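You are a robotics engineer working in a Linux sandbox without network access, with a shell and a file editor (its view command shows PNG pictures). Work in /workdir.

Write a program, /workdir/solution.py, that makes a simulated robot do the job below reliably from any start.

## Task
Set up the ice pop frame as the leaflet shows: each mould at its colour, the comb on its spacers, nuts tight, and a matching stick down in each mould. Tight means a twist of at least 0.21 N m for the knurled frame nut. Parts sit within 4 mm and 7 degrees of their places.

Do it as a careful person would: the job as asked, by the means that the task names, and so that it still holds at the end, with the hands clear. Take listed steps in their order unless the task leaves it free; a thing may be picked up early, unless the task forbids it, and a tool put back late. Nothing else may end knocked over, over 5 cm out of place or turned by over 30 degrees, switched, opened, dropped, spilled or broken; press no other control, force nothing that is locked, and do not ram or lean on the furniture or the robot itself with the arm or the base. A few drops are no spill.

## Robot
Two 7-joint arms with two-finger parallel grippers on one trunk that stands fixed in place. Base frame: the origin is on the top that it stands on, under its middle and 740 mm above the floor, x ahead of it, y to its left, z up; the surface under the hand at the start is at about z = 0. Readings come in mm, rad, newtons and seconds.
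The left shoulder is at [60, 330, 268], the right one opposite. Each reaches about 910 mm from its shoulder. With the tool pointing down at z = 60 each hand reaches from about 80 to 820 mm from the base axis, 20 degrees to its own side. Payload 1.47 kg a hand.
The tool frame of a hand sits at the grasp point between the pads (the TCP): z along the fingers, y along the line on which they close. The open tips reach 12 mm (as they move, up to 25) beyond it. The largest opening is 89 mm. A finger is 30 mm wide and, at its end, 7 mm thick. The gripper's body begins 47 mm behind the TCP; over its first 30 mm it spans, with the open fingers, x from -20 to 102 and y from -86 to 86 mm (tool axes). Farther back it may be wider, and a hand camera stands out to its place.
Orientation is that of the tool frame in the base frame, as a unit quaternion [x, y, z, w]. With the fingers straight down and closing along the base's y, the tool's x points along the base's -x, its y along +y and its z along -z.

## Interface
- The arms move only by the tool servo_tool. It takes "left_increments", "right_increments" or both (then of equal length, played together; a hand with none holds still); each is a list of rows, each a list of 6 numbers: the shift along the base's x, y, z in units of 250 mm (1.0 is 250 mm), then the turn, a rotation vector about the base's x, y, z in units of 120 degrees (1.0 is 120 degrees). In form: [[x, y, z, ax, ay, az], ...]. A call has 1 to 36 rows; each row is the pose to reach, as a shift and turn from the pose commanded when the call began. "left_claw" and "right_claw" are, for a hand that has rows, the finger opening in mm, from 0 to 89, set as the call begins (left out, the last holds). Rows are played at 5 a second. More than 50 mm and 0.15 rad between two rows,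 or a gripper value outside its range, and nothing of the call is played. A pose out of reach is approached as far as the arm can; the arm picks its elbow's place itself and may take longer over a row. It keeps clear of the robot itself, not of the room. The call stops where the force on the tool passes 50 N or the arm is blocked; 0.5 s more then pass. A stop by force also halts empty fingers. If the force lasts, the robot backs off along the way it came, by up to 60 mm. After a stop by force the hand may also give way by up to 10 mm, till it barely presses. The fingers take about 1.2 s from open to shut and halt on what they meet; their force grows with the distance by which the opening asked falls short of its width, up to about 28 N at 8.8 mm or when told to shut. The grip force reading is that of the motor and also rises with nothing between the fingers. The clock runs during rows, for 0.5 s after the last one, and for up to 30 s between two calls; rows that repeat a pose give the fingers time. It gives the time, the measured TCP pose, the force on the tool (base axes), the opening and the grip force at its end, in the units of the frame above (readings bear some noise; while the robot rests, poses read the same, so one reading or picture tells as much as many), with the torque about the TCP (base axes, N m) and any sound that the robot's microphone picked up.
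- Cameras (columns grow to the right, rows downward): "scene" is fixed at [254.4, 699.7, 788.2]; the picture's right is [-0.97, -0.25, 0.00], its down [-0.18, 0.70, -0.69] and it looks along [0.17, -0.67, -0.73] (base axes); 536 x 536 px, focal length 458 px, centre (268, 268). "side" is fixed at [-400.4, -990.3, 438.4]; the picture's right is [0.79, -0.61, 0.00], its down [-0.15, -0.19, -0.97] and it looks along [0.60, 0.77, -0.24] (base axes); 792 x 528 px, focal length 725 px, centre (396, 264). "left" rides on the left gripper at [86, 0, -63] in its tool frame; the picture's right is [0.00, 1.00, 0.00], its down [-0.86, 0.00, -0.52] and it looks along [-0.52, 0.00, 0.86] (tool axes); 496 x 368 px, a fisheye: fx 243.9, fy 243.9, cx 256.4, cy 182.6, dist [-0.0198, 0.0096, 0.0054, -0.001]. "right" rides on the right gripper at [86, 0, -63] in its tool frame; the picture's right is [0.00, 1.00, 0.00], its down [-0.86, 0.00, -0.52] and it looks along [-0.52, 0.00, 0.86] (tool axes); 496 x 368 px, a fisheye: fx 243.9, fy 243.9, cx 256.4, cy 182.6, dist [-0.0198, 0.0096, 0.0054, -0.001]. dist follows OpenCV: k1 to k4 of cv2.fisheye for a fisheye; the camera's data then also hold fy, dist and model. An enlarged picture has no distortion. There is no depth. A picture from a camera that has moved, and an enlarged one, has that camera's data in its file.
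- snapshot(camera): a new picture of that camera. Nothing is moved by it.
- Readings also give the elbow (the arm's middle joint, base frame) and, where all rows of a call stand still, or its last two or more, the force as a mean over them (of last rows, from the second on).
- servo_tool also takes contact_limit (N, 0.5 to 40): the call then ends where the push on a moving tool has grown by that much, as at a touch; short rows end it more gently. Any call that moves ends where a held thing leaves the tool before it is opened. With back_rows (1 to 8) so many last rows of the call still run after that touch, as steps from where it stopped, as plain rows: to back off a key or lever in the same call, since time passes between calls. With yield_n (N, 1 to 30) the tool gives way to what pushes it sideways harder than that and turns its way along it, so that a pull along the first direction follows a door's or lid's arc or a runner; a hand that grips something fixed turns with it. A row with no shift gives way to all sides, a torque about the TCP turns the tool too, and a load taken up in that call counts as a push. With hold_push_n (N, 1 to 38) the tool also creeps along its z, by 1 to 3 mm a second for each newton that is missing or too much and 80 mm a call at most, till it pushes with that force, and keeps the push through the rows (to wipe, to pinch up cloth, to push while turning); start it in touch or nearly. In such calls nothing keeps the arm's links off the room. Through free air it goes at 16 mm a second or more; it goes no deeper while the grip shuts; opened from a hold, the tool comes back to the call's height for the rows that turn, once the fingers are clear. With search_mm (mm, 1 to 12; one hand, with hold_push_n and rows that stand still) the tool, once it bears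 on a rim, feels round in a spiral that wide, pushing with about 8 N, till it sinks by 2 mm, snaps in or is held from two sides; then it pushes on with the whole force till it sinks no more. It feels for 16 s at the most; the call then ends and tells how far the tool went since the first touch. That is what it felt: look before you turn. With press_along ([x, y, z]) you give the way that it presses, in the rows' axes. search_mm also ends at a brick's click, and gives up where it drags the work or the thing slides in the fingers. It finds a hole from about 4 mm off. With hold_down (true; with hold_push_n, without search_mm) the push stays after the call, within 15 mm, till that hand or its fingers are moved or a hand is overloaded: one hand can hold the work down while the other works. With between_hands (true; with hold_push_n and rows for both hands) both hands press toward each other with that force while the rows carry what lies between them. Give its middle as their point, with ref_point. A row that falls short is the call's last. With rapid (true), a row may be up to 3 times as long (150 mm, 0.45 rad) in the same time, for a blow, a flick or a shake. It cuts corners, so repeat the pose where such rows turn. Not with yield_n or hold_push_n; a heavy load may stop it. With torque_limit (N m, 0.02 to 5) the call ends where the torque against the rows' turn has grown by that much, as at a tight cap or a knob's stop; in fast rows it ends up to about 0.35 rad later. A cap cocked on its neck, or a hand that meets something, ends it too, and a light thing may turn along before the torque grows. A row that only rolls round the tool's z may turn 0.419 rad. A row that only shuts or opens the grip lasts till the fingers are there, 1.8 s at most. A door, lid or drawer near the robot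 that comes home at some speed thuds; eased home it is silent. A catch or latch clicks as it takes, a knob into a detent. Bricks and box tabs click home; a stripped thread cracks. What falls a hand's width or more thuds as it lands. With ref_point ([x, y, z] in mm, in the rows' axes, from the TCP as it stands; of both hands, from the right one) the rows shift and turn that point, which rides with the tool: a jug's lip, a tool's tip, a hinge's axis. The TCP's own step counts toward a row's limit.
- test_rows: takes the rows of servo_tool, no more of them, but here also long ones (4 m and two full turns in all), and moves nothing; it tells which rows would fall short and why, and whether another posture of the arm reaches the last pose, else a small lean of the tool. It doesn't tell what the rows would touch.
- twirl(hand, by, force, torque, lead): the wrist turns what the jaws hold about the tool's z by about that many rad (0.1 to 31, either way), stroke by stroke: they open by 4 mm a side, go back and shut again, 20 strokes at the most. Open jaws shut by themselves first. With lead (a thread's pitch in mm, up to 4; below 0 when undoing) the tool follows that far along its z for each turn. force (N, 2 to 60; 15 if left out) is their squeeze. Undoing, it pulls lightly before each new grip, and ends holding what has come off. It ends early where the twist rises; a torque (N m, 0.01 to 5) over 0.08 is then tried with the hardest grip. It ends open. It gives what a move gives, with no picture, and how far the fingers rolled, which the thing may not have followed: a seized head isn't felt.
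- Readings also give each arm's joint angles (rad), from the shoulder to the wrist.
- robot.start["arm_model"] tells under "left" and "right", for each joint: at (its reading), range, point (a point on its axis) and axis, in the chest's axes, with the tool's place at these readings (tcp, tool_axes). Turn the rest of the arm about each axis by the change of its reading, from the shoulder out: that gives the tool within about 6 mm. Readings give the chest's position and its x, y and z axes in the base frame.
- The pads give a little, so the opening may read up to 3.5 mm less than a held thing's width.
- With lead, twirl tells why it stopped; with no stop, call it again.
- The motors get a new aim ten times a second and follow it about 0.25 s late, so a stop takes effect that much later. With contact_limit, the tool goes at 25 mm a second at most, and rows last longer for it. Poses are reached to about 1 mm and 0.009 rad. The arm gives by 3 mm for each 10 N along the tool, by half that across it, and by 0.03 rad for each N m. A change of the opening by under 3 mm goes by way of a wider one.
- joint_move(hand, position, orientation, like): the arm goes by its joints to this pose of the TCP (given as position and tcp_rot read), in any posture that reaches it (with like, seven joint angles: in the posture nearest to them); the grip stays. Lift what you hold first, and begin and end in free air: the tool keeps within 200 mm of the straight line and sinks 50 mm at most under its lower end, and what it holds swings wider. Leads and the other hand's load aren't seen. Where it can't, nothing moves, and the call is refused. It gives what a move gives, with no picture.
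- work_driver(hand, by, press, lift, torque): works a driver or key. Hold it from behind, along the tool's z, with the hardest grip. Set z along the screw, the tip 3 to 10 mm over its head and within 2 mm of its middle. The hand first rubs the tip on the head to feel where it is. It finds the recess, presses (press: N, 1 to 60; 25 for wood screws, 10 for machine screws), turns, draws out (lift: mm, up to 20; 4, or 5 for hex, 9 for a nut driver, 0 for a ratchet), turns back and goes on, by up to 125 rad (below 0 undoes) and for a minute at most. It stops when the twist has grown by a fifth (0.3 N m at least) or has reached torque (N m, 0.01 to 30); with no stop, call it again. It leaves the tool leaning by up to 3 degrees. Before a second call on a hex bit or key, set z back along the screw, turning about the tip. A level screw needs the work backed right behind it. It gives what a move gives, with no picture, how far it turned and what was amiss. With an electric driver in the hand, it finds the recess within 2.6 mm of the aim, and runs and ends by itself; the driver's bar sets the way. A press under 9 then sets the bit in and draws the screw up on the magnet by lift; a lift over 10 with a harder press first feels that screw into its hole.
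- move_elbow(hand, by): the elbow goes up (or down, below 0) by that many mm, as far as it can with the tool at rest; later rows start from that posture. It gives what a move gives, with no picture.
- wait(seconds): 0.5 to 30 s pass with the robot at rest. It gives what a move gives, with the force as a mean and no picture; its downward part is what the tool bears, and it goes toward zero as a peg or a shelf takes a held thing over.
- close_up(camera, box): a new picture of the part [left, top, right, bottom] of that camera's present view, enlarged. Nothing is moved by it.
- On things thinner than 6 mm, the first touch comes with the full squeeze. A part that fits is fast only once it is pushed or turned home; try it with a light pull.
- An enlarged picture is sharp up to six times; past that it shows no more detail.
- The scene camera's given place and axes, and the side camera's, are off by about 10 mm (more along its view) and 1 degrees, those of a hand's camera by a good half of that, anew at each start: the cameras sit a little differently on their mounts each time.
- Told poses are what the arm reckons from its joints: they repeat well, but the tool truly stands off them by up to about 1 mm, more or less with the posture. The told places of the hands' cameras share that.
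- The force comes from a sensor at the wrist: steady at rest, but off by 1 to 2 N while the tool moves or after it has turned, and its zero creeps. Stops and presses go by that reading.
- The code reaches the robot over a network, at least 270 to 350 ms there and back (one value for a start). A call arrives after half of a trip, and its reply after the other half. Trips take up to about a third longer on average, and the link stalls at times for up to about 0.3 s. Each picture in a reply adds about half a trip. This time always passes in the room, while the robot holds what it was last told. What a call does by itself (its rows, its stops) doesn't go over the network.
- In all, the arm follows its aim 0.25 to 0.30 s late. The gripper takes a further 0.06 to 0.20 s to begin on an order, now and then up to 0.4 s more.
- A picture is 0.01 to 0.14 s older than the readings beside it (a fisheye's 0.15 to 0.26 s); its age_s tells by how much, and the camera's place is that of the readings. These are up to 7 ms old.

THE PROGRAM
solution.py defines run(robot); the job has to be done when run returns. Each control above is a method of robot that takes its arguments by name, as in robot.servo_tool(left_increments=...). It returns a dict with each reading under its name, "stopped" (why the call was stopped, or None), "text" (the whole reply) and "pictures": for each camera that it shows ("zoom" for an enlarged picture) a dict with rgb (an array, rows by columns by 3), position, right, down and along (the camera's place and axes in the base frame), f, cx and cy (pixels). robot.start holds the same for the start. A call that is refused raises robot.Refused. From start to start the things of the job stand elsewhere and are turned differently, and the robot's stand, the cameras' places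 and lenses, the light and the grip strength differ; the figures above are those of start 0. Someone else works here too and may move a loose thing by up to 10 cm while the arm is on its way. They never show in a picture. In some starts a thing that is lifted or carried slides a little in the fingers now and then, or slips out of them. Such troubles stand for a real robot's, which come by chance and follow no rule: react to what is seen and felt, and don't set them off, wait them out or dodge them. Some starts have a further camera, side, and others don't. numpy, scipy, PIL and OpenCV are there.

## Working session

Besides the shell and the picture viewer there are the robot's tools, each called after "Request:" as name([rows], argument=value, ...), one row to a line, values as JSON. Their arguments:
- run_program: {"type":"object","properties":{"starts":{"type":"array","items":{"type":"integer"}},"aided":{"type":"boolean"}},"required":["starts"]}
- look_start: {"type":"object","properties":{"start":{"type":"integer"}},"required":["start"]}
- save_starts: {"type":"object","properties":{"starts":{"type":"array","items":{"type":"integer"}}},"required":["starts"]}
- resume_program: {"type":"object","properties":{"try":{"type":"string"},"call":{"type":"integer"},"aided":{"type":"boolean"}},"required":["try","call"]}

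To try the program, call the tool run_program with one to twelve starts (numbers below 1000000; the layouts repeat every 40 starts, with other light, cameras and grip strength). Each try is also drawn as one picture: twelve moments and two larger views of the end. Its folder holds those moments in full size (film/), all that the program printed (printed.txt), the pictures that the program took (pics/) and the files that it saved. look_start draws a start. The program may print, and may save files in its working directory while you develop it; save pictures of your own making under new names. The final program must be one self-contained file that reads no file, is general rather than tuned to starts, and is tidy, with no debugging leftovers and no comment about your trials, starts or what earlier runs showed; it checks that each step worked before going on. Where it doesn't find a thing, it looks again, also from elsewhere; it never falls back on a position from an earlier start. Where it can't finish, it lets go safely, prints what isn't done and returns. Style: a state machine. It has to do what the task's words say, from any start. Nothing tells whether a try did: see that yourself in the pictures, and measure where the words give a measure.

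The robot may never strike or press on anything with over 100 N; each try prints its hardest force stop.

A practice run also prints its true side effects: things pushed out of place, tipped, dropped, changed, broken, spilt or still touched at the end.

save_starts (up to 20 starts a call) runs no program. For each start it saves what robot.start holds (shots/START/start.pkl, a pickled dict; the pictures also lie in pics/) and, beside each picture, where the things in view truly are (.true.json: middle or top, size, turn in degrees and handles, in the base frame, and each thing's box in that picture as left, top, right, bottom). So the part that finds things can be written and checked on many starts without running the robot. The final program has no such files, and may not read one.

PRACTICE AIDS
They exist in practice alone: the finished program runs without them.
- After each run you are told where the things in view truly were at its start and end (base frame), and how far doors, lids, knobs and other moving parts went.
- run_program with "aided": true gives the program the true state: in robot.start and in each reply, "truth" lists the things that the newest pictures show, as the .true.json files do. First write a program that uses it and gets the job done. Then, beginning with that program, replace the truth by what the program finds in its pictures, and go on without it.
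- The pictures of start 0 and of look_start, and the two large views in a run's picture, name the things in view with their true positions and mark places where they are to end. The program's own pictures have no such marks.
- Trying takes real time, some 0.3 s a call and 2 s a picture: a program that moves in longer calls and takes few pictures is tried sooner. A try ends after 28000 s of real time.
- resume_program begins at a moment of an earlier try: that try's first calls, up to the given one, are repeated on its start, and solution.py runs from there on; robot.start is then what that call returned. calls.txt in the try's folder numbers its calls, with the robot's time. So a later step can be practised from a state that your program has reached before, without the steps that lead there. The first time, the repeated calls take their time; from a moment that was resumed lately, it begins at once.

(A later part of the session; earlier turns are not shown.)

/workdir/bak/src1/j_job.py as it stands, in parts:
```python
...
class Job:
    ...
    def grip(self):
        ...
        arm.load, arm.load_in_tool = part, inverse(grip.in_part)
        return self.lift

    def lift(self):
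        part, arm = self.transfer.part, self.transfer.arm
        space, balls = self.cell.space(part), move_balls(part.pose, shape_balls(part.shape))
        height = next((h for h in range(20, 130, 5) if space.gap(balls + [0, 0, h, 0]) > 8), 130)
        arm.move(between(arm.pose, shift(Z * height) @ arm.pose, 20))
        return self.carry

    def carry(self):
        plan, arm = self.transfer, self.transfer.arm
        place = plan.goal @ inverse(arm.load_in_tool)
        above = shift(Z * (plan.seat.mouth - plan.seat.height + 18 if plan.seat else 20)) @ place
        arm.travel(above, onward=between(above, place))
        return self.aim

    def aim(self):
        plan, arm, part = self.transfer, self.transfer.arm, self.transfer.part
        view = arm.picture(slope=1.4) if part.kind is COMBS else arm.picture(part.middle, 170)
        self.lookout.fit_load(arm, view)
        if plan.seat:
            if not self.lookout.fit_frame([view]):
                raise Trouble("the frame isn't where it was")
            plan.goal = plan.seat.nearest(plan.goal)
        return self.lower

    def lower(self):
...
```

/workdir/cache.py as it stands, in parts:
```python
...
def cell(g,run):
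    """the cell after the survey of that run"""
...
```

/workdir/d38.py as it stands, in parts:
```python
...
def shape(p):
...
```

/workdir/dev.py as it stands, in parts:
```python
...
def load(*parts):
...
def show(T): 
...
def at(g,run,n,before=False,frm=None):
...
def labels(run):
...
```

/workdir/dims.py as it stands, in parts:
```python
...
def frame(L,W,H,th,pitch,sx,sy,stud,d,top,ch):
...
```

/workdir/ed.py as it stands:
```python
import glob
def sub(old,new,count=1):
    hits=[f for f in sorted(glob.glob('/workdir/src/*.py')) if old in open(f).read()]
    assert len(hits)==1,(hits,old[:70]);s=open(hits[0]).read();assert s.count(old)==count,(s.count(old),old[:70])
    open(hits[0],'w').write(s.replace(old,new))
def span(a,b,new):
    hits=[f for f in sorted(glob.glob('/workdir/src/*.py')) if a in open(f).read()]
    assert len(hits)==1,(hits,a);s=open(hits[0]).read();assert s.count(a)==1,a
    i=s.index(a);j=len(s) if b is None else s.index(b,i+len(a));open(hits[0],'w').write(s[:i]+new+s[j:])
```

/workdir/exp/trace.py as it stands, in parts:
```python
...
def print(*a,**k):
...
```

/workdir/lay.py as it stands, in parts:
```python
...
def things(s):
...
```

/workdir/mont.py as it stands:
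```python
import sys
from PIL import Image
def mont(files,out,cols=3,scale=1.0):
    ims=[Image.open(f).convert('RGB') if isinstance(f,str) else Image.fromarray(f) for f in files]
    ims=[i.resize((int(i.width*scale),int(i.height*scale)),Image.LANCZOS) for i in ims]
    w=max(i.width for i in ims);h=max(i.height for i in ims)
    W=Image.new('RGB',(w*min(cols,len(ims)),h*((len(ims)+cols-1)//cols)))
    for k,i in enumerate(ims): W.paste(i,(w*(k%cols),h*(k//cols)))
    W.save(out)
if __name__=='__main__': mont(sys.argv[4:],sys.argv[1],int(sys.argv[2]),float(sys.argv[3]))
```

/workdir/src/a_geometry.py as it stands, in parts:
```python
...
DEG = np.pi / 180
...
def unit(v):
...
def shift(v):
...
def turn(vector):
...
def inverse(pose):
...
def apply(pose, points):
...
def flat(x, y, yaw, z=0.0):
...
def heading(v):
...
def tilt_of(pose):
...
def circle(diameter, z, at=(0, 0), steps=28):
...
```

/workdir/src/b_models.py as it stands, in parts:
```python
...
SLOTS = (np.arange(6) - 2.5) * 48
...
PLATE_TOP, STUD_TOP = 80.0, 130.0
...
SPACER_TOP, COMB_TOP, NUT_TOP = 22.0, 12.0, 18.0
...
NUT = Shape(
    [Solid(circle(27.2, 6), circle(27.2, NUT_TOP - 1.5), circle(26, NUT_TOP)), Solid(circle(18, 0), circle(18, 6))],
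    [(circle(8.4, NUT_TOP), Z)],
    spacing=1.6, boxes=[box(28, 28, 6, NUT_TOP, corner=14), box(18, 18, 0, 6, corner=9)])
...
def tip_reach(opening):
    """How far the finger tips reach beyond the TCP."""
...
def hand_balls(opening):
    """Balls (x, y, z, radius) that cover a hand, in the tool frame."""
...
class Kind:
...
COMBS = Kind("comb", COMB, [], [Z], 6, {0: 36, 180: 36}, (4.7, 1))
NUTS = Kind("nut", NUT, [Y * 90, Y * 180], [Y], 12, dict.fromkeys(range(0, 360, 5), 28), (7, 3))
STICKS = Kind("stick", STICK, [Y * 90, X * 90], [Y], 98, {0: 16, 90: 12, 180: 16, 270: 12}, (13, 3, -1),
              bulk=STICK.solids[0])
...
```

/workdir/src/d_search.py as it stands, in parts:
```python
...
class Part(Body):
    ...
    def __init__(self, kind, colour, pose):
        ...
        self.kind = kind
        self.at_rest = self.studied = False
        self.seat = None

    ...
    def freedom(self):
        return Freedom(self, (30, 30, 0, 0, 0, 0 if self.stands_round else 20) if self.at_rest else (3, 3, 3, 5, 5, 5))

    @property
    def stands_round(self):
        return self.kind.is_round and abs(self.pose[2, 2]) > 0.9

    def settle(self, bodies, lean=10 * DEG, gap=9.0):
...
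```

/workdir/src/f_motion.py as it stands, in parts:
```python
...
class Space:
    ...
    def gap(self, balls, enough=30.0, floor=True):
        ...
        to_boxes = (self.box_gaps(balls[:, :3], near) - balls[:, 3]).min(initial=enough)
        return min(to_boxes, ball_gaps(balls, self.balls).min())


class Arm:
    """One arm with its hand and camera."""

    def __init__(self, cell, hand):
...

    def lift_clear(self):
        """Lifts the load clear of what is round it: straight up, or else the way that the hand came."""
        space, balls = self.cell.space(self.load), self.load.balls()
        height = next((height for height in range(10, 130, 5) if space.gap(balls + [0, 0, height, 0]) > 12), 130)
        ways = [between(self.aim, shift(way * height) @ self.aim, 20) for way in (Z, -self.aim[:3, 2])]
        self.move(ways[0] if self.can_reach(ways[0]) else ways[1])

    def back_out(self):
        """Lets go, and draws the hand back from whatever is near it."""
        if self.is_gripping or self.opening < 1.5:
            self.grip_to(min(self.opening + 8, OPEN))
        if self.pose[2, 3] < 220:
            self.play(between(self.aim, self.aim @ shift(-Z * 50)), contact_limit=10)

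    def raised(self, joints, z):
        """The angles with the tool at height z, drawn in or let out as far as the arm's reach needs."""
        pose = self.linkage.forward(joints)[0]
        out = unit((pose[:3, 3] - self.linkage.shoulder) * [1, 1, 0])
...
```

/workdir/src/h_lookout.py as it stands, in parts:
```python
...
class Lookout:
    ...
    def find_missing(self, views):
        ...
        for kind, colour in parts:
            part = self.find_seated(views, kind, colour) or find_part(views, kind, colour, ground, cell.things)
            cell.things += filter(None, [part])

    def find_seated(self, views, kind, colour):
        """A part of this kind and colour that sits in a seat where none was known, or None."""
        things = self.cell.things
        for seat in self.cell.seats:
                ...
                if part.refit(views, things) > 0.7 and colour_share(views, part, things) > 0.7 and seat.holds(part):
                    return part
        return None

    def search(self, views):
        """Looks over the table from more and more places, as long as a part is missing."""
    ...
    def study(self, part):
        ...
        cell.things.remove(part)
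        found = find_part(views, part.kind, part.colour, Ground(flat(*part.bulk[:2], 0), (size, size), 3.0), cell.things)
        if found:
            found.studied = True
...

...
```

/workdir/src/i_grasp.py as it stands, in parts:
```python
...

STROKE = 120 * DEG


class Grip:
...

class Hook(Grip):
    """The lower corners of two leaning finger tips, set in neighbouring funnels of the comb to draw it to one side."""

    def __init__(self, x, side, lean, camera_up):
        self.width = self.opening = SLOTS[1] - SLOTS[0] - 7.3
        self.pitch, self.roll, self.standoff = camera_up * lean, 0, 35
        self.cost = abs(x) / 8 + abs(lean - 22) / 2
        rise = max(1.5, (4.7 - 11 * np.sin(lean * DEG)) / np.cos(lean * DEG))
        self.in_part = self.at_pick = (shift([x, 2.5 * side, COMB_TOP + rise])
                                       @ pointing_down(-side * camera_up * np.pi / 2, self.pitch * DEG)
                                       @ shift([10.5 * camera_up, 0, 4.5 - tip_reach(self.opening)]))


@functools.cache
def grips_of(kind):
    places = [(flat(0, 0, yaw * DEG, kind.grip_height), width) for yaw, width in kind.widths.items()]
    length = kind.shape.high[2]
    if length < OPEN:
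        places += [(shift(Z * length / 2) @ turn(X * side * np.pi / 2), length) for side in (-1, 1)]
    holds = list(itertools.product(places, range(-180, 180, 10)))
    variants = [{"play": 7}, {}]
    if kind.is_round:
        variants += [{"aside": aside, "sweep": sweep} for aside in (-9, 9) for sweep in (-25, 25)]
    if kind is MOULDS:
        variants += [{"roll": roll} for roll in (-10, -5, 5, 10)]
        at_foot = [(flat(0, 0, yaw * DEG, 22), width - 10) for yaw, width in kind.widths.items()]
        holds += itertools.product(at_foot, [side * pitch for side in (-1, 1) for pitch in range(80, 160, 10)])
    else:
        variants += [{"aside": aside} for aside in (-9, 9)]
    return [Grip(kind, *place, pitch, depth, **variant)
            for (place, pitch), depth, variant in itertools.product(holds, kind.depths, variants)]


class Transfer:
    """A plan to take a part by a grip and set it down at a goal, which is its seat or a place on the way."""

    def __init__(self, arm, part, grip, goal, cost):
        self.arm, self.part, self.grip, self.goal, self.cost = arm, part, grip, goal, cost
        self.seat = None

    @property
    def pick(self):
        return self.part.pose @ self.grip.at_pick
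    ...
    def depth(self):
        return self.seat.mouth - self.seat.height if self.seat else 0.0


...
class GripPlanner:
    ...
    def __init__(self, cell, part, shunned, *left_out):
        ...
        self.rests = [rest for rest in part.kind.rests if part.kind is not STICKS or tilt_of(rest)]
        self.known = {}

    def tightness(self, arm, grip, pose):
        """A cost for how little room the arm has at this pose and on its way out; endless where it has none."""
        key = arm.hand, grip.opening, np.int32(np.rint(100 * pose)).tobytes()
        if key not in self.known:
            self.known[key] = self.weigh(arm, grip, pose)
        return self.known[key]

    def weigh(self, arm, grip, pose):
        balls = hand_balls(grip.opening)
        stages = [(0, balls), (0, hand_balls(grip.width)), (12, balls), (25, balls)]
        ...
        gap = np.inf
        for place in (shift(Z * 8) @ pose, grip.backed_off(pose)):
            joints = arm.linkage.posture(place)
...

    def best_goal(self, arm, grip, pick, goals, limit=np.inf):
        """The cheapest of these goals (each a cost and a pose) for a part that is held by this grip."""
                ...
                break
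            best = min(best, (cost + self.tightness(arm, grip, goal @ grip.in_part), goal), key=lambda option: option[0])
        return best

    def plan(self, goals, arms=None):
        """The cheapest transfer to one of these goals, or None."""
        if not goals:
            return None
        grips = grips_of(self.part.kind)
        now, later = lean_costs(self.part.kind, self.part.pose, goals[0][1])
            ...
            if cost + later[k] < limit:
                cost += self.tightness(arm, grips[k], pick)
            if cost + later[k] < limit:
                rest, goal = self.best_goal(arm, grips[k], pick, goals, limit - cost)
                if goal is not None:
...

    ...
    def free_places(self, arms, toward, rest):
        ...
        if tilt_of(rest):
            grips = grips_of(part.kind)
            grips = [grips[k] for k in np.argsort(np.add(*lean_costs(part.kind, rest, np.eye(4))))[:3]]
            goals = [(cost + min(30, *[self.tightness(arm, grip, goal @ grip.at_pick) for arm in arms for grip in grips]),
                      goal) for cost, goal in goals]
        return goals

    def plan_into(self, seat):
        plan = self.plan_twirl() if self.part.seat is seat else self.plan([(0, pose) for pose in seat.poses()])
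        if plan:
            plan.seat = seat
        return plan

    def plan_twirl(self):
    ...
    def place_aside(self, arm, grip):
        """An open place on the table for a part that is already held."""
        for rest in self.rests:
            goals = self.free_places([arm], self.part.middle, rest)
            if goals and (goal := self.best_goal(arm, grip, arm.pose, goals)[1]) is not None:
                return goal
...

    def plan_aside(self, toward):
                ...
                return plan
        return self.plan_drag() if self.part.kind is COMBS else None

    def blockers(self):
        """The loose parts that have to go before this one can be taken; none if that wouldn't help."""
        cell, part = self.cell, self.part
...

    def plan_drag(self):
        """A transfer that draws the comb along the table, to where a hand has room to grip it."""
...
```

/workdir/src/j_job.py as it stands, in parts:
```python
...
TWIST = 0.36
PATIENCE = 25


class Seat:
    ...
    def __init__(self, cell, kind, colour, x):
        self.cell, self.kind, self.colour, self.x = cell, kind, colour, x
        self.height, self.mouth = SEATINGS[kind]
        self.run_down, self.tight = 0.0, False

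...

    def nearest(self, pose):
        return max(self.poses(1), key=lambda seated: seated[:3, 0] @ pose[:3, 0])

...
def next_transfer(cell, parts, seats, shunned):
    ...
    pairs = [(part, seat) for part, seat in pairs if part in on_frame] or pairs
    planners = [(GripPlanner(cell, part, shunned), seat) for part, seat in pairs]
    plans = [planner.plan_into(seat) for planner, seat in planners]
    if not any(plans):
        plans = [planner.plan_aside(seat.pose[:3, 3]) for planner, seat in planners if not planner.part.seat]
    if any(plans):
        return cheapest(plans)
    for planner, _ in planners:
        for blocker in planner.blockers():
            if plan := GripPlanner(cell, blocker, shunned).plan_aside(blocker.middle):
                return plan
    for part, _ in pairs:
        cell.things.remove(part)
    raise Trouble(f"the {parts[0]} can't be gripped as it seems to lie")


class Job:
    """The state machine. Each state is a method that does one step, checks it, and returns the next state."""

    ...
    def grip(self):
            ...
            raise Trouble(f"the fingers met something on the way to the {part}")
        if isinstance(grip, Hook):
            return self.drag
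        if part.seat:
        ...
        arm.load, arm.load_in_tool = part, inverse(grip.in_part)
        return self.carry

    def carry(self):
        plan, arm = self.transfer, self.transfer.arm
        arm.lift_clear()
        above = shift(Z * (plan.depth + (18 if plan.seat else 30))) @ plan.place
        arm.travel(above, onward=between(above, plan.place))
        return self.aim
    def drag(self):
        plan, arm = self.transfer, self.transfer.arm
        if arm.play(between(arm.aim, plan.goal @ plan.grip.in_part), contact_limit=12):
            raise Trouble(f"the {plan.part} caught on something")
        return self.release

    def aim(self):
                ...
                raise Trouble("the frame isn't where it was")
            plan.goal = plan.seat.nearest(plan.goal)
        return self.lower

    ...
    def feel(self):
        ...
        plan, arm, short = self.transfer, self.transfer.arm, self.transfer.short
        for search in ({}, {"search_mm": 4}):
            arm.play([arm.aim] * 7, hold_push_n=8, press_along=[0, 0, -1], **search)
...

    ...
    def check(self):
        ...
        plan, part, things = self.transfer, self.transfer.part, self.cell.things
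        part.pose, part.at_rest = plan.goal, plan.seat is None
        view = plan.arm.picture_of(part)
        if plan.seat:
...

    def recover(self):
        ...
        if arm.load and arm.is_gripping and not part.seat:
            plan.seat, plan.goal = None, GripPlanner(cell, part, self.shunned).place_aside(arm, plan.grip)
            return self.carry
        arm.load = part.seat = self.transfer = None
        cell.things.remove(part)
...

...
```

Request:
resume_program(try="runs/025_start60", call=264)

```text
start 60: the program crashed; ended at 590 s after 0 calls; force stops 0; side effects: none; picture: runs/030_start60/film.png
truly, at the start (base frame, mm): ice pop frame middle [392.0, 84.0, 65.0], turned -84.0 degrees; orange pop mould middle [403.0, 385.0, 50.0], turned -90.0 degrees; pink pop mould middle [317.0, 325.0, 50.0], turned -90.0 degrees; green pop mould middle [255.0, 557.0, 42.0], turned -5.0 degrees; orange pop mould middle [317.0, 385.0, 50.0], turned -90.0 degrees; green pop mould middle [533.0, 286.0, 42.0], turned 50.0 degrees; pink pop mould middle [416.0, 536.0, 42.0], turned -83.0 degrees; orange pop stick middle [220.0, -295.0, 62.0], turned -91.0 degrees; pink pop stick middle [281.0, -248.0, 62.0], turned -91.0 degrees; green pop stick middle [280.0, -296.0, 62.0], turned -91.0 degrees; orange pop stick middle [282.0, -200.0, 62.0], turned -91.0 degrees; green pop stick middle [222.0, -199.0, 62.0], turned -91.0 degrees; pink pop stick middle [221.0, -247.0, 62.0], turned -91.0 degrees; stick comb middle [257.0, 35.0, 6.0], turned -79.0 degrees; spacer middle [168.0, 223.0, 11.0], turned 4.0 degrees; spacer middle [158.0, -74.0, 11.0], turned 82.0 degrees
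truly, at the end (base frame, mm): ice pop frame middle [392.0, 84.0, 65.0], turned -84.0 degrees; orange pop mould middle [396.0, 60.0, 52.0], turned -84.0 degrees; pink pop mould middle [405.0, -36.0, 52.0], turned -84.0 degrees; green pop mould middle [390.0, 108.0, 52.0], turned -84.0 degrees; orange pop mould middle [381.0, 203.0, 52.0], turned -84.0 degrees; green pop mould middle [401.0, 12.0, 52.0], turned 96.0 degrees; pink pop mould middle [386.0, 155.0, 52.0], turned -84.0 degrees; orange pop stick middle [220.0, -295.0, 62.0], turned -91.0 degrees; pink pop stick middle [281.0, -248.0, 62.0], turned -91.0 degrees; green pop stick middle [280.0, -296.0, 62.0], turned -91.0 degrees; orange pop stick middle [282.0, -200.0, 62.0], turned -91.0 degrees; green pop stick middle [222.0, -199.0, 62.0], turned -91.0 degrees; pink pop stick middle [221.0, -247.0, 62.0], turned -91.0 degrees; stick comb middle [393.0, 85.0, 108.0], turned -84.0 degrees; spacer middle [410.0, -85.0, 91.0], turned 98.0 degrees; knurled frame nut middle [375.0, 253.0, 123.0], turned 125.0 degrees
None
Traceback (most recent call last):
  File "solution.py", line 2354, in run
    print(best and best[:5]);t,op,yaw,pitch,roll,arm,pose,g=best
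                             ^^^^^^^^^^^^^^^^^^^^^^^^^^^^^^
TypeError: cannot unpack non-iterable NoneType object
```

```bash
cd /workdir && cat > d39.py <<'E'
from dev import *
g=load();globals().update(g)
c,V,p=at(g,'runs/025_start60',264)
nut=[p for p in c.parts(NUTS) if not p.seat][0];P=GripPlanner(c,nut,[])
for dd,back in itertools.product((60,90,120),(10,5)):
    R=[];d=turn(Z*dd*DEG)[:3,0]
    for arm,op,yaw,(pitch,x),roll in itertools.product(c.arms,(89.,30.),range(0,360,10),((-40,-1),(-20,-1),(0,-1),(0,1),(20,1),(40,1)),(-25,-8,8,25)):
        g_=Hook(0,1,22,1);g_.width=g_.opening=op
        pose=shift(nut.pose[:3,3]+Z*(18+3.7)-unit(d)*back)@pointing_down(yaw*DEG,pitch*DEG)@turn(X*roll*DEG)@shift([11.3*x,-np.sign(roll)*(op/2+3.7),3.7-tip_reach(op)])
        R.append((round(P.space.gap(move_balls(pose,hand_balls(op))),1),op,yaw,pitch,x,roll,arm.hand,pose,g_,arm))
    R.sort(key=lambda r:-r[0]);print(dd,back,[(*r[:7],round(P.tightness(r[-1],r[-2],r[-3]),1)) for r in R[:4]],move_balls(R[0][-3],hand_balls(R[0][1]))[:,2].min())
E
python3 d39.py | sed 's/np.float64//g'
```

```text
60 10 [((-5.4), 89.0, 70, -40, -1, 8, 'left', inf), ((-5.4), 89.0, 70, -40, -1, 8, 'right', inf), ((-5.9), 30.0, 350, 0, 1, -25, 'left', inf), ((-5.9), 30.0, 350, 0, 1, -25, 'right', inf)] 21.70000000000002
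60 5 [((-2.9), 89.0, 70, -40, -1, 8, 'left', inf), ((-2.9), 30.0, 170, 0, -1, 25, 'left', inf), ((-2.9), 30.0, 350, 0, 1, -25, 'left', inf), ((-2.9), 89.0, 70, -40, -1, 8, 'right', inf)] 21.70000000000002
90 10 [((-1.4), 89.0, 70, -40, -1, 8, 'left', inf), ((-1.4), 89.0, 70, -40, -1, 8, 'right', inf), ((-3.2), 89.0, 60, -40, -1, 8, 'left', inf), ((-3.2), 89.0, 60, -40, -1, 8, 'right', inf)] 21.70000000000002
90 5 [((-0.4), 30.0, 350, 0, 1, -25, 'left', inf), ((-0.4), 30.0, 350, 0, 1, -25, 'right', inf), ((-1.3), 89.0, 70, -40, -1, 8, 'left', inf), ((-1.3), 89.0, 70, -40, -1, 8, 'right', inf)] 21.70000000000002
120 10 [((1.1), 30.0, 350, 0, 1, -25, 'left', (22.6)), ((1.1), 30.0, 350, 0, 1, -25, 'right', inf), ((-1.1), 30.0, 160, 0, -1, 25, 'left', inf), ((-1.1), 30.0, 160, 0, -1, 25, 'right', inf)] 21.70000000000002
120 5 [((0.2), 30.0, 350, 0, 1, -25, 'left', inf), ((0.2), 30.0, 350, 0, 1, -25, 'right', inf), ((-1.8), 89.0, 70, -40, -1, 8, 'left', inf), ((-1.8), 89.0, 70, -40, -1, 8, 'right', inf)] 21.70000000000002
```

```bash
cd /workdir && cp bak/src5/i_grasp.py src/i_grasp.py && python3 - <<'E'
from ed import *
sub('NUTS = Kind("nut", NUT, [Y * 90, Y * 180]','NUTS = Kind("nut", NUT, [Y * 90, Y * 180, Y * 50]')
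sub("(13, 3, -1),","(13, 2, -1),")
sub('''        return Freedom(self, (30, 30, 0, 0, 0, 0 if self.stands_round else 20) if self.at_rest else (3, 3, 3, 5, 5, 5))

    @property
    def stands_round(self):
        return self.kind.is_round and abs(self.pose[2, 2]) > 0.9
''','''        """How a fit may move the part. The turn of a round or slender one hardly shows while it stands."""
        keeps_turn = (self.kind.is_round or self.kind is STICKS) and abs(self.pose[2, 2]) > 0.9
        return Freedom(self, (30, 30, 0, 0, 0, 0 if keeps_turn else 20) if self.at_rest else (3, 3, 3, 5, 5, 5))
''')
sub('''    """The lower corners of two leaning finger tips, set in neighbouring funnels of the comb to draw it to one side."""

''','''    """The lower corners of two leaning finger tips, set in neighbouring funnels of the comb to draw it to one side."""

    guard = {"contact_limit": 12}

''')
sub('''@functools.cache
def grips_of''','''class Press(Grip):
    """The lowest corner of one finger tip, pressed on a point of a part to draw it along."""

    guard = {"hold_push_n": 3, "press_along": [0, 0, -1]}

    def __init__(self, part, point, opening, yaw, pitch, roll):
        self.width = self.opening = opening
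        self.pitch, self.roll, self.standoff = pitch, roll, 35
        self.cost = (abs(pitch) + abs(roll)) / 10
        corner = [11.3 * np.sign(pitch), -np.sign(roll) * (opening / 2 + 3.7), 3.7 - tip_reach(opening)]
        self.in_part = self.at_pick = (inverse(part.pose) @ shift(point + Z * 3.7) @ pointing_down(yaw * DEG, pitch * DEG)
                                       @ turn(X * roll * DEG) @ shift(corner))


def drag_holds(part, goal):
    """The ways to take hold of a part to draw it to a goal. A finger presses on its rear, so that it doesn't tip."""
    way = unit((goal - part.pose)[:3, 3])
    if part.kind is COMBS:
        side = np.sign(way @ part.pose[:3, 1])
        return [Hook(x, side, lean, up) for x, lean, up in itertools.product((0, -48, 48), (22, 16, 12, 32), (1, -1))]
    points = apply(part.pose, part.kind.skin) - part.bulk
    point = part.bulk + points[np.argmax(points @ (Z + 0.3 * way) - 0.3 * np.abs(points @ np.cross(Z, way)))]
    return [Press(part, point, *hand)
            for hand in itertools.product((30, OPEN), range(0, 360, 15), (-40, -20, -2, 2, 20, 40), (-25, -8, 8, 25))]


@functools.cache
def grips_of''')
span("    def plan_drag(self):",None,'''    def drag_goals(self):
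        """Places near the part that it can slide to and where a hand has room to grip it, each with a cost."""
        part, goals = self.part, []
        costs = lean_costs(part.kind, part.pose, part.pose)[0]
        grips = [grip for grip, cost in zip(grips_of(part.kind), costs) if cost < costs.min() + 5.5]
        hands = [move_balls(part.pose @ grip.at_pick, hand_balls(grip.opening)) for grip in grips[::1 + len(grips) // 100]]
        least = min(0, self.space.gap(part.balls(), floor=False))
        for far, side, along in itertools.product(range(12, 80, 6), (-1, 1), range(-60, 61, 15)):
            move = turn(Z * heading(part.pose[:3, 0])) @ [along, side * far, 0, 0]
            gap = min(self.space.gap(part.balls() + share * move, floor=False) for share in (0.5, 1))
            if gap > least and (room := max(self.space.gap(hand + move, floor=False) for hand in hands)) > 3:
                goals.append(((far + abs(along)) / 10 + max(0, 12 - room) + max(0, 12 - gap), shift(move[:3]) @ part.pose))
        return sorted(goals, key=lambda goal: goal[0])

    def plan_drag(self):
        """A transfer that draws the part along the table to where it can be gripped, or None."""
        part, best, limit = self.part, None, np.inf
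        for cost, goal in itertools.islice(self.drag_goals(), 60):
            for hold, arm in itertools.product(drag_holds(part, goal) if cost < limit - 2 else [], self.cell.arms):
                total = cost + hold.cost
                for pose in (part.pose, goal):
                    total += self.tightness(arm, hold, pose @ hold.in_part) if total < limit - 2 else np.inf
                if total < limit:
                    best, limit = Transfer(arm, part, hold, goal, total), total
        return best
''')
sub("        return self.plan_drag() if self.part.kind is COMBS else None\n","        return None\n")
E
cat > d39.py <<'E'
from dev import *
import time
g=load();globals().update(g)
c,V,p=at(g,'runs/025_start60',264)
nut=[p for p in c.parts(NUTS) if not p.seat][0];P=GripPlanner(c,nut,[])
t=time.time();G=P.drag_goals();print(len(G),time.time()-t,[(round(x,1),(p-nut.pose)[:2,3].round()) for x,p in G[:70:6]])
p=P.plan_drag();print(time.time()-t,p and (p.cost,p.arm.hand,show(p.goal),show(p.pick),p.grip.opening))
E
python3 d39.py | sed 's/np.float64//g'
```

```text
59 1.6417675018310547 [(8.1, array([14., 56.])), ((10.0), array([-1., 52.])), ((10.5), array([-9., 61.])), ((11.4), array([ 6., 42.])), (12.0, array([12., 84.])), ((12.4), array([-17.,  47.])), (13.2, array([ 5., 94.])), ((15.0), array([22., 46.])), ((17.0), array([-67.,  39.])), ((21.8), array([-60.,  30.]))]
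7.641557931900024 None
```

```bash
cd /workdir && python3 - <<'E'
from ed import *
span("class Hook(Grip):","@functools.cache\ndef grips_of",'''class Hook(Grip):
    """The lower corners of two leaning finger tips, set in neighbouring funnels of the comb to draw it to one side."""

    guard = {"contact_limit": 12}

    def __init__(self, x, side, lean, camera_up):
        self.width = self.opening = SLOTS[1] - SLOTS[0] - 7.3
        self.pitch, self.roll, self.standoff, self.side = camera_up * lean, 0, 35, side
        self.cost = abs(x) / 8 + abs(lean - 22) / 2
        rise = max(1.5, (4.7 - 11 * np.sin(lean * DEG)) / np.cos(lean * DEG))
        self.in_part = self.at_pick = (shift([x, 2.5 * side, COMB_TOP + rise])
                                       @ pointing_down(-side * camera_up * np.pi / 2, self.pitch * DEG)
                                       @ shift([10.5 * camera_up, 0, 4.5 - tip_reach(self.opening)]))

    def cost_along(self, way):
        return 0 if way[1] * self.side > 0 else np.inf


class Press(Grip):
    """The lowest corner of one finger tip, pressed on the top of a part to draw it along."""

    guard = {"hold_push_n": 3, "press_along": [0, 0, -1]}

    def __init__(self, part, middle, offset, opening, yaw, pitch, roll):
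        self.width = self.opening = opening
        self.pitch, self.roll, self.standoff = pitch, roll, 35
        self.cost, self.offset = (abs(pitch) + abs(roll)) / 10, offset @ part.pose[:3, :3]
        corner = [11.3 * np.sign(pitch), -np.sign(roll) * (opening / 2 + 3.7), 3.7 - tip_reach(opening)]
        self.in_part = self.at_pick = (inverse(part.pose) @ shift(middle + offset + Z * 3.7)
                                       @ pointing_down(yaw * DEG, pitch * DEG) @ turn(X * roll * DEG) @ shift(corner))

    def cost_along(self, way):
        """A part that is pressed on its front may tip."""
        return 3 + 3 * unit(self.offset) @ way


def drag_holds(part):
    """The ways to take hold of a part that lies low, to draw it along the table."""
    if part.kind is COMBS:
        return [Hook(*hook) for hook in itertools.product((0, -48, 48), (-1, 1), (22, 16, 12, 32), (1, -1))]
    points = apply(part.pose, part.shape.points)
    top = points[points[:, 2] > points[:, 2].max() - 1]
    offsets = [0.55 * (top[np.argmax(top @ way)] - top.mean(0)) for way in circle(2, 0, steps=6) if top[0, 2] < 60]
    hands = itertools.product(offsets, (30, OPEN), range(0, 360, 15), (-40, -20, -2, 2, 20, 40), (-25, -8, 8, 25))
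    return [Press(part, top.mean(0), *hand) for hand in hands]


''')
span("    def plan_drag(self):",None,'''    def plan_drag(self):
        """A transfer that draws the part along the table to where it can be gripped, or None."""
        part, goals, best, limit = self.part, self.drag_goals(), None, np.inf
        holds = sorted(drag_holds(part) if goals else [], key=lambda hold: hold.cost)
        for hold, arm in itertools.product(holds, self.cell.arms):
            if hold.cost + goals[0][0] > limit - 4:
                break
            taking = hold.cost + self.tightness(arm, hold, part.pose @ hold.at_pick)
            for cost, goal in itertools.takewhile(lambda option: taking + option[0] < limit - 1, goals[:50]):
                cost += taking + hold.cost_along(unit((goal - part.pose)[:3, 3]) @ part.pose[:3, :3])
                if cost < limit - 1 and (cost := cost + self.tightness(arm, hold, goal @ hold.in_part)) < limit:
                    best, limit = Transfer(arm, part, hold, goal, cost), cost
        return best
''')
E
python3 d39.py | sed 's/np.float64//g'
```

```text
59 1.735459566116333 [(8.1, array([14., 56.])), ((10.0), array([-1., 52.])), ((10.5), array([-9., 61.])), ((11.4), array([ 6., 42.])), (12.0, array([12., 84.])), ((12.4), array([-17.,  47.])), (13.2, array([ 5., 94.])), ((15.0), array([22., 46.])), ((17.0), array([-67.,  39.])), ((21.8), array([-60.,  30.]))]
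5.420934200286865 None
```

```bash
cd /workdir && python3 - <<'E'
from ed import *
sub("def __init__(self, part, middle, offset, opening, yaw, pitch, roll):","def __init__(self, part, middle, offset, yaw, pitch, finger, opening, roll):")
sub("-np.sign(roll) * (opening / 2 + 3.7), 3.7","finger * (opening / 2 + 3.7), 3.7")
sub("@ turn(X * roll * DEG) @ shift(corner))","@ turn(X * -finger * roll * DEG) @ shift(corner))")
sub('''    hands = itertools.product(offsets, (30, OPEN), range(0, 360, 15), (-40, -20, -2, 2, 20, 40), (-25, -8, 8, 25))
    return [Press(part, top.mean(0), *hand) for hand in hands]
''','''    hands = itertools.product(offsets, range(0, 360, 15), (-40, -20, -4, 4, 20, 40), (-1, 1))
    return [Press(part, top.mean(0), *hand, *spread) for hand in hands for spread in ((30, 25), (30, 8), (OPEN, -6))]
''')
sub("The lowest corner of one finger tip, pressed","A corner of one finger tip, pressed")
E
python3 d39.py | sed 's/np.float64//g'
```

```text
59 1.695554494857788 [(8.1, array([14., 56.])), ((10.0), array([-1., 52.])), ((10.5), array([-9., 61.])), ((11.4), array([ 6., 42.])), (12.0, array([12., 84.])), ((12.4), array([-17.,  47.])), (13.2, array([ 5., 94.])), ((15.0), array([22., 46.])), ((17.0), array([-67.,  39.])), ((21.8), array([-60.,  30.]))]
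4.678110599517822 ((18.226403681046573), 'left', '(154.1 -215.0 0.0 | 0.00 -0.00 -143.02)', '(158.1 -222.3 25.5 | -174.00 4.00 -180.00)', 89.0)
```

```bash
cd /workdir && python3 - <<'E'
from ed import *
# lifting
sub('''        return min(to_boxes, ball_gaps(balls, self.balls).min())
''','''        return min(to_boxes, ball_gaps(balls, self.balls).min())

    def way_out(self, balls, way=Z, room=12, floor=True):
        """The shift along this way after which these balls have so much room."""
        return way * next((far for far in range(0, 130, 5) if self.gap(balls + [*way * far, 0], floor=floor) > room), 130)
''')
span("    def lift_clear(self):","    def back_out",'''    def lift_clear(self):
        """Lifts the load clear of what is round it, straight up or else the way that the hand came.

        A lying stick is first drawn out from under things. Returns whether the load came free.
        """
        space, balls, start = self.cell.space(self.load), self.load.balls(), self.aim
        out = np.zeros(3)
        if self.load.kind is STICKS and tilt_of(self.load.pose) > 1:
            out = space.way_out(balls * [1, 1, 1, 0], self.load.pose[:3, 2], 3, floor=False) + Z * 1.5
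        ends = [out + space.way_out(balls + [*out, 0], way) for way in (Z, -start[:3, 2])]
        ways = [between(start, shift(out) @ start, 20) + between(shift(out) @ start, shift(end) @ start, 20) for end in ends]
        caught = self.play(ways[0] if self.can_reach(ways[0]) else ways[1], contact_limit=8)
        if caught:
            self.play(between(self.aim, start, 20), contact_limit=12)
        return not caught

''')
# planner
sub('''    def tightness(self, arm, grip, pose):
        """A cost for how little room the arm has at this pose and on its way out; endless where it has none."""
        key = arm.hand, grip.opening, np.int32(np.rint(100 * pose)).tobytes()
        if key not in self.known:
            self.known[key] = self.weigh(arm, grip, pose)
        return self.known[key]

    def weigh(self, arm, grip, pose):
''','''    def tightness(self, arm, grip, pose, rise=0.0):
        """A cost for how little room the arm has at this pose, on its way out, and so far above; endless for none."""
        key = arm.hand, grip.opening, rise, np.int32(np.rint(100 * pose)).tobytes()
        if key not in self.known:
            self.known[key] = self.weigh(arm, grip, pose, rise)
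        return self.known[key]

    def weigh(self, arm, grip, pose, rise):
''')
sub("for place in (shift(Z * 8) @ pose, grip.backed_off(pose)):","for place in [shift(Z * 8) @ pose, grip.backed_off(pose)] + [shift(Z * rise) @ pose] * bool(rise):")
sub('''        self.known = {}
''','''        self.lift = self.space.way_out(part.balls())[2] if part.kind is STICKS and tilt_of(part.pose) < 1 else 0.0
        self.known = {}
''')
sub('''    def best_goal(self, arm, grip, pick, goals, limit=np.inf):''','''    def best_goal(self, arm, grip, pick, goals, rise=0.0, limit=np.inf):''')
sub('''            best = min(best, (cost + self.tightness(arm, grip, goal @ grip.in_part), goal), key=lambda option: option[0])
''','''            cost += self.tightness(arm, grip, goal @ grip.in_part, rise)
            best = min(best, (cost, goal), key=lambda option: option[0])
''')
sub("def plan(self, goals, arms=None):","def plan(self, goals, arms=None, rise=0.0):")
sub("cost += self.tightness(arm, grips[k], pick)","cost += self.tightness(arm, grips[k], pick, self.lift)")
sub("self.best_goal(arm, grips[k], pick, goals, limit - cost)","self.best_goal(arm, grips[k], pick, goals, rise, limit - cost)")
sub('''            grips = grips_of(part.kind)
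            grips = [grips[k] for k in np.argsort(np.add(*lean_costs(part.kind, rest, np.eye(4))))[:3]]
''','''            grips = [grips_of(part.kind)[k] for k in np.argsort(np.add(*lean_costs(part.kind, rest, np.eye(4))))[:300]]
            grips = [grip for grip in grips
                     if Space([]).gap(move_balls(lying @ grip.at_pick, hand_balls(grip.width))) > 1][:3]
''')
sub('''        plan = self.plan_twirl() if self.part.seat is seat else self.plan([(0, pose) for pose in seat.poses()])
        if plan:
            plan.seat = seat
        return plan
''','''        plan = self.plan_twirl() if self.part.seat is seat else self.plan(seat.goals(), rise=seat.depth + HOVER)
        if plan:
            plan.seat = seat
        return plan
''')
sub('''        return self.seat.mouth - self.seat.height if self.seat else 0.0
''','''        return self.seat.depth - self.early if self.seat else 0.0

    @property
    def early(self):
        """How far above its seat the part is let go, to slide home by itself."""
        return SLIDE * max(0, round((self.goal - self.seat.pose)[2, 3] / SLIDE)) if self.seat else 0.0
''')
sub('''STROKE = 120 * DEG
''','''STROKE = 120 * DEG
HOVER, SLIDE = 18.0, 15.0
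''')
sub('''        for rest in self.rests:
            goals = self.free_places([arm], self.part.middle, rest)
''','''        for rest in self.rests + [turn(axis * 55 * DEG) for axis in (X, -X, Y, -Y)]:
            goals = self.free_places([arm], self.part.middle, rest)
''')
sub('"""An open place on the table for a part that is already held."""','"""An open place on the table for a part that is already held; aslant, if the hand can\'t lay it flat."""')
sub('''            goals = [(cost + min(30, *[self.tightness(arm, grip, goal @ grip.at_pick) for arm in arms for grip in grips]),
                      goal) for cost, goal in goals]
''','''            goals = [(cost + min([40] + [self.tightness(arm, grip, goal @ grip.at_pick) for arm in arms for grip in grips]),
                      goal) for cost, goal in goals]
''')
# seats
sub('''        self.height, self.mouth = SEATINGS[kind]
''','''        self.height, mouth = SEATINGS[kind]
        self.depth = mouth - self.height
''')
sub('''    def nearest(self, pose):
''','''    def goals(self):
        """Poses to let a part go at, each with a cost. A stick may slide the last bit, if the hand needs the room."""
        slides = (0, SLIDE, 2 * SLIDE) if self.kind is STICKS else (0,)
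        return [(slide, shift(Z * slide) @ pose) for slide in slides for pose in self.poses()]

    def nearest(self, pose):
''')
span("    planners = [(GripPlanner(cell, part, shunned), seat)","class Job:",'''    planners = [(GripPlanner(cell, part, shunned), seat) for part, seat in pairs]
    direct = cheapest(planner.plan_into(seat) for planner, seat in planners)
    if direct and direct.cost < AWKWARD:
        return direct
    planners = [(planner, seat) for planner, seat in planners if not planner.part.seat]
    aside = cheapest(planner.plan_aside(seat.pose[:3, 3]) for planner, seat in planners
                     if not (direct and planner.part.set_aside))
    if plan := cheapest([direct, aside]) or cheapest(planner.plan_room() for planner, _ in planners):
        return plan
    for part, _ in pairs:
        cell.things.remove(part)
    raise Trouble(f"the {parts[0]} can't be gripped as it seems to lie")


''')
sub("PATIENCE = 25\n","PATIENCE = 25\nAWKWARD = 70\n")
sub("self.at_rest = self.studied = False","self.at_rest = self.studied = self.set_aside = False")
sub('''    def blockers(self):
''','''    def plan_room(self):
        """A transfer that makes room to grip the part: it draws the part out, or takes a neighbour away."""
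        plans = (GripPlanner(self.cell, other, self.shunned).plan_aside(other.middle) for other in self.blockers())
        return cheapest([self.plan_drag(), next(filter(None, plans), None)])

    def blockers(self):
''')
sub("self.cost, self.offset = (abs(pitch) + abs(roll)) / 10,","self.cost, self.offset = 20 + (abs(pitch) + abs(roll)) / 10,")
# job
sub("        if isinstance(grip, Hook):\n","        if isinstance(grip, (Hook, Press)):\n")
sub('''        return self.carry

    def carry(self):
        plan, arm = self.transfer, self.transfer.arm
        arm.lift_clear()
        above = shift(Z * (plan.depth + (18 if plan.seat else 30))) @ plan.place
''','''        return self.lift

    def lift(self):
        plan, arm = self.transfer, self.transfer.arm
        if not arm.lift_clear():
            arm.load = None
            raise Trouble(f"the {plan.part} is caught")
        return self.redirect if plan.failures else self.carry

    def redirect(self):
        """After a failure with the part still in hand, finds the frame anew and tries again, or sets the part aside."""
        plan, arm, cell, views = self.transfer, self.transfer.arm, self.cell, []
        self.lookout.look(apply(cell.frame.pose, [[x, 0, PLATE_TOP] for x in SLOTS]), 330, views, [arm], (0, 20))
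        self.lookout.follow_frame(views)
        planner, goal = GripPlanner(cell, plan.part, self.shunned), None
        if plan.seat and plan.failures < 3:
            goal = planner.best_goal(arm, plan.grip, arm.pose, plan.seat.goals(), plan.seat.depth + HOVER)[1]
        if goal is None:
            plan.seat, goal = None, planner.place_aside(arm, plan.grip)
        plan.goal = goal
        return self.carry

    def carry(self):
        plan, arm = self.transfer, self.transfer.arm
        above = shift(Z * (plan.depth + HOVER if plan.seat else 30)) @ plan.place
''')
sub("        self.seat = None\n\n    @property\n    def pick","        self.seat, self.failures = None, 0\n\n    @property\n    def pick")
sub('''        if arm.play(between(arm.aim, plan.goal @ plan.grip.in_part), contact_limit=12):
            raise Trouble(f"the {plan.part} caught on something")
''','''        way = between(arm.aim, shift((plan.goal - plan.part.pose)[:3, 3]) @ arm.aim, 5)
        if arm.play([arm.aim] * 3 + way, **plan.grip.guard):
            raise Trouble(f"the {plan.part} caught on something")
        arm.aim = arm.pose
''')
sub("            plan.goal = plan.seat.nearest(plan.goal)\n","            plan.goal = shift(Z * plan.early) @ plan.seat.nearest(plan.goal)\n")
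sub('for search in ({}, {"search_mm": 4}):','for search in ({}, {"search_mm": 4}, {"search_mm": 7}):')
sub('''        part.pose, part.at_rest = plan.goal, plan.seat is None
''','''        part.pose = shift(-Z * plan.early) @ plan.goal
        part.at_rest = part.set_aside = plan.seat is None
        if isinstance(plan.grip, Press):
            self.lookout.study(part)
            return self.choose
''')
sub('''            plan.seat, plan.goal = None, GripPlanner(cell, part, self.shunned).place_aside(arm, plan.grip)
            return self.carry
''','''            plan.failures += 1
            return self.lift
''')
E
grep -n "mouth" src/*.py; cat d22.py
```

```text
src/j_job.py:15:    """A place in the frame for one part. The part's foot enters it at the mouth and ends at the height."""
src/j_job.py:19:        self.height, mouth = SEATINGS[kind]
src/j_job.py:20:        self.depth = mouth - self.height
from cache import *
import time,sys
g=load();globals().update(g)
for run in sys.argv[1:]:
    c=cell(g,run);print(run);seats=c.seats=seats_for(c,'orange pink green orange green pink'.split())
    for k in range(30):
        todo=[s for s in seats if not s.done]
        if not todo: break
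        todo=[s for s in todo if (s.kind,s.colour)==(todo[0].kind,todo[0].colour)]
        parts=[p for p in c.parts(todo[0].kind,todo[0].colour) if not p.seat or p.seat in todo];t=time.time()
        try: tr=next_transfer(c,parts,todo,[])
        except Trouble as e: print('   FAIL',e);break
        p=tr.part
        if not tr.seat or tr.cost>22 or time.time()-t>6: print('   ',p,np.int32(p.middle),'twirl' if p.seat else 'direct' if tr.seat else 'staged','%s w%d/%d p%d r%d cost %.1f lean %.0f -> %s t%.0f'%(tr.arm.hand,tr.grip.width,tr.grip.opening,tr.grip.pitch,tr.grip.roll,tr.cost,180-tilt_of(p.pose@tr.grip.in_part)/DEG,np.int32(tr.goal[:3,3]),tilt_of(tr.goal)/DEG),'%.1fs'%(time.time()-t))
        if p.seat: p.seat.tight=True
        p.pose=tr.goal;p.at_rest=True
        if tr.seat: tr.seat.take(p)
```

```bash
cd /workdir && python3 - <<'E'
from ed import *
sub('''        plan, arm, cell, views = self.transfer, self.transfer.arm, self.cell, []
        self.lookout.look(apply(cell.frame.pose, [[x, 0, PLATE_TOP] for x in SLOTS]), 330, views, [arm], (0, 20))
        self.lookout.follow_frame(views)
        planner, goal = GripPlanner(cell, plan.part, self.shunned), None
        if plan.seat and plan.failures < 3:
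            goal = planner.best_goal(arm, plan.grip, arm.pose, plan.seat.goals(), plan.seat.depth + HOVER)[1]
        if goal is None:
            plan.seat, goal = None, planner.place_aside(arm, plan.grip)
''','''        plan, arm, cell = self.transfer, self.transfer.arm, self.cell
        goal, views = None, []
        if plan.seat and plan.failures < 3:
            self.lookout.look(apply(cell.frame.pose, [[x, 0, PLATE_TOP] for x in SLOTS]), 330, views, [arm], (0, 20))
            self.lookout.follow_frame(views)
            planner = GripPlanner(cell, plan.part, self.shunned)
            goal = planner.best_goal(arm, plan.grip, arm.pose, plan.seat.goals(), plan.seat.depth + HOVER)[1]
        if goal is None:
            plan.seat, goal = None, GripPlanner(cell, plan.part, self.shunned).place_aside(arm, plan.grip)
''')
sub("        if isinstance(plan.grip, Press):\n            self.lookout","        if isinstance(plan.grip, Press) or plan.early:\n            self.lookout")
sub('''        found = find_part(views, part.kind, part.colour, Ground(flat(*part.bulk[:2], 0), (size, size), 3.0), cell.things)
''','''        ground = Ground(flat(*part.bulk[:2], 0), (size, size), 3.0)
        found = self.find(views, part.kind, part.colour, ground)
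''')
sub('''            part = self.find_seated(views, kind, colour) or find_part(views, kind, colour, ground, cell.things)
            cell.things += filter(None, [part])

    def find_seated(self, views, kind, colour):
        """A part of this kind and colour that sits in a seat where none was known, or None."""
''','''            cell.things += filter(None, [self.find(views, kind, colour, ground)])

    def find(self, views, kind, colour, ground):
        """A part of this kind and colour that wasn't known, in a seat or else over this ground, or None."""
''')
sub('''                    return part
        return None

    def search''','''                    return part
        return find_part(views, kind, colour, ground, things)

    def search''')
E
sed -i 's/p.pose=tr.goal;p.at_rest=True$/p.pose=tr.goal;p.at_rest=p.set_aside=True/' d22.py
(python3 d22.py runs/025_start{60,51,64,63} > v/o1.txt 2>&1 &  python3 d22.py runs/025_start53 runs/024_start{65,59,107} > v/o2.txt 2>&1; wait; cat v/o1.txt v/o2.txt | cut -c1-170)
```

```text
runs/025_start60
    yellow nut [ 139 -270    9] staged left w89/89 p-4 r-6 cost 38.2 lean 7 -> [ 154 -215    0] t0 22.1s
runs/025_start51
    blue comb [254  58   6] staged left w40/40 p22 r0 cost 3.6 lean 22 -> [218  59   0] t0 0.8s
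runs/025_start64
    blue comb [ 78 -33   6] staged left w40/40 p22 r0 cost 14.7 lean 22 -> [132 -33   0] t0 0.8s
runs/025_start63
    blue comb [277 -94   6] staged left w40/40 p22 r0 cost 3.0 lean 22 -> [247 -96   0] t0 0.9s
runs/025_start53
runs/024_start65
runs/024_start59
    pink mould [348 449  13] direct left w56/63 p-20 r-5 cost 29.3 lean 65 -> [334  54  10] t0 0.2s
    blue comb [224 -18   6] staged left w40/40 p22 r0 cost 2.4 lean 22 -> [200 -20   0] t0 0.7s
runs/024_start107
    orange mould [181 274  13] staged right w46/60 p-80 r0 cost 18.8 lean 5 -> [ 442 -287    9] t85 1.4s
    orange mould [ 463 -323   13] direct right w56/70 p-20 r0 cost 29.0 lean 65 -> [302 -60   9] t0 0.3s
```

```bash
cd /workdir && cat > d41.py <<'E'
# random dropped parts: how many transfers until seated.  d41.py KIND N RUN...
from cache import *
import time,sys
g=load();globals().update(g)
def one(a):
    run,seed=a;dice=np.random.default_rng([seed,int(run.split('start')[1])])
    c=cell(g,run);seats=c.seats=seats_for(c,labels(run))
    own=[s for s in seats if s.kind.name==sys.argv[1]];target=own[dice.integers(len(own))]
    for s in seats[:seats.index(target)]:
        p=next(p for p in c.parts(s.kind,s.colour) if not p.seat);s.run_down=7.5*(s.kind is NUTS);s.take(p);s.tight=True
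    p=next(p for p in c.parts(target.kind,target.colour) if not p.seat);a0=p.bulk;sp=c.space(p)
    while True:
        rests=p.kind.rests[(p.kind in(STICKS,MOULDS)):];rest=rests[dice.integers(len(rests))] if dice.random()<.5 else rests[0]
        xy=(a0+dice.random()*(target.pose[:3,3]-a0))[:2]+dice.normal(size=2)*50
        p.pose=flat(*xy,dice.random()*6.28)@shift(-Z*apply(rest,p.shape.corners)[:,2].min())@rest
        gap=Space([b for b in c.things+c.trunk if b is not p]).gap(np.c_[apply(p.pose,p.shape.points),0*p.shape.points[:,0]],floor=False)
        if 0<gap<(8 if seed%2 else 99): break
    s='%s %d %s t%.0f gap %.0f x%+d:'%(run[-3:],seed,np.int32(p.bulk[:2]),tilt_of(rest)/DEG,gap,target.x)
    for k in range(5):
        t=time.time()
        try: tr=next_transfer(c,[p],[target],[])
        except Trouble as e: return s+' FAIL %.0fs'%(time.time()-t)
        s+=' | %s %s w%d p%d c%.0f e%d %.0fs'%('IN' if tr.seat else type(tr.grip).__name__+('' if tr.part is p else '*'),tr.arm.hand[0],tr.grip.width,tr.grip.pitch,tr.cost,tr.early,time.time()-t)
        tr.part.pose=tr.goal;tr.part.set_aside=True
        if tr.seat: return s
    return s+' LOOP'
from multiprocessing import Pool
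with Pool(2) as P:
    for o in P.imap(one,[(r,k) for r in sys.argv[3:] for k in range(int(sys.argv[2]))]): print(o,flush=True)
E
time timeout 560 python3 d41.py stick 4 runs/025_start{60,51,64,63,57,41}
```

```text
t60 0 [244 -98] t90 gap 25 x-24: | IN r w16 p50 c47 e0 0s
t60 1 [ 202 -146] t90 gap 5 x+24: | IN l w16 p70 c63 e15 0s
t60 2 [283 -38] t90 gap 30 x-72: | IN r w16 p-50 c53 e15 0s
t60 3 [280 -97] t90 gap 6 x+24: | IN r w16 p50 c33 e0 0s
t51 0 [230 -61] t90 gap 8 x-24: | IN r w16 p-30 c36 e0 0s
t51 1 [ 229 -157] t90 gap 1 x-24: | IN r w12 p70 c24 e0 0s
t51 2 [ 260 -430] t90 gap 26 x+24: | IN r w16 p50 c36 e0 0s
t51 3 [ 480 -170] t90 gap 2 x-24: | IN r w16 p50 c41 e0 0s
t64 0 [ 352 -187] t90 gap 15 x-72: | Grip r w12 p-100 c21 e0 3s | IN r w12 p-70 c24 e0 0s
t64 1 [ 200 -128] t90 gap 3 x+72: | Grip l w16 p-100 c12 e0 2s | Grip r w16 p-90 c6 e0 2s | Grip r w16 p-90 c6 e0 2s | Grip r w16 p-90 c6 e0 2s | Grip r w16 p-90 c6 e0 2s LOOP
t64 2 [ 264 -253] t90 gap 11 x-120: | Grip l w16 p90 c9 e0 2s | IN r w16 p70 c28 e0 0s
t64 3 [ 228 -170] t90 gap 3 x+120: | Press l w89 p4 c30 e0 5s | IN l w16 p50 c34 e0 0s
t63 0 [239 -33] t90 gap 30 x-120: | IN l w16 p70 c29 e0 0s
t63 1 [ 450 -143] t90 gap 3 x-24: | Press r w89 p4 c31 e0 5s | Grip r w16 p-90 c9 e0 2s | IN r w16 p50 c40 e0 0s
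t63 2 [ 495 -175] t90 gap 18 x-72: | IN l w12 p-70 c32 e0 0s
t63 3 [ 449 -239] t90 gap 3 x-24: | Grip r w12 p-90 c11 e0 3s | IN r w12 p70 c23 e0 0s
t57 0 [ 514 -152] t90 gap 0 x+120: | IN r w16 p70 c28 e0 0s
t57 1 [ 363 -229] t90 gap 2 x+24: | Press l w89 p4 c33 e0 5s | IN r w16 p50 c34 e0 0s
t57 2 [ 360 -300] t90 gap 10 x+120: | Press r w89 p-4 c28 e0 5s | IN r w16 p70 c29 e0 0s
t57 3 [457 180] t90 gap 7 x-72: FAIL 4s
t41 0 [ 244 -260] t90 gap 7 x-72: | Grip l w16 p-90 c10 e0 2s | IN l w16 p50 c35 e0 0s
t41 1 [229  46] t90 gap 3 x+120: | IN l w16 p70 c30 e0 0s
t41 2 [ 442 -164] t90 gap 3 x+120: FAIL 4s
t41 3 [234 -32] t90 gap 7 x-24: | IN r w16 p50 c42 e0 0s
real	0m27.879s
user	0m51.854s
sys	0m0.173s
```

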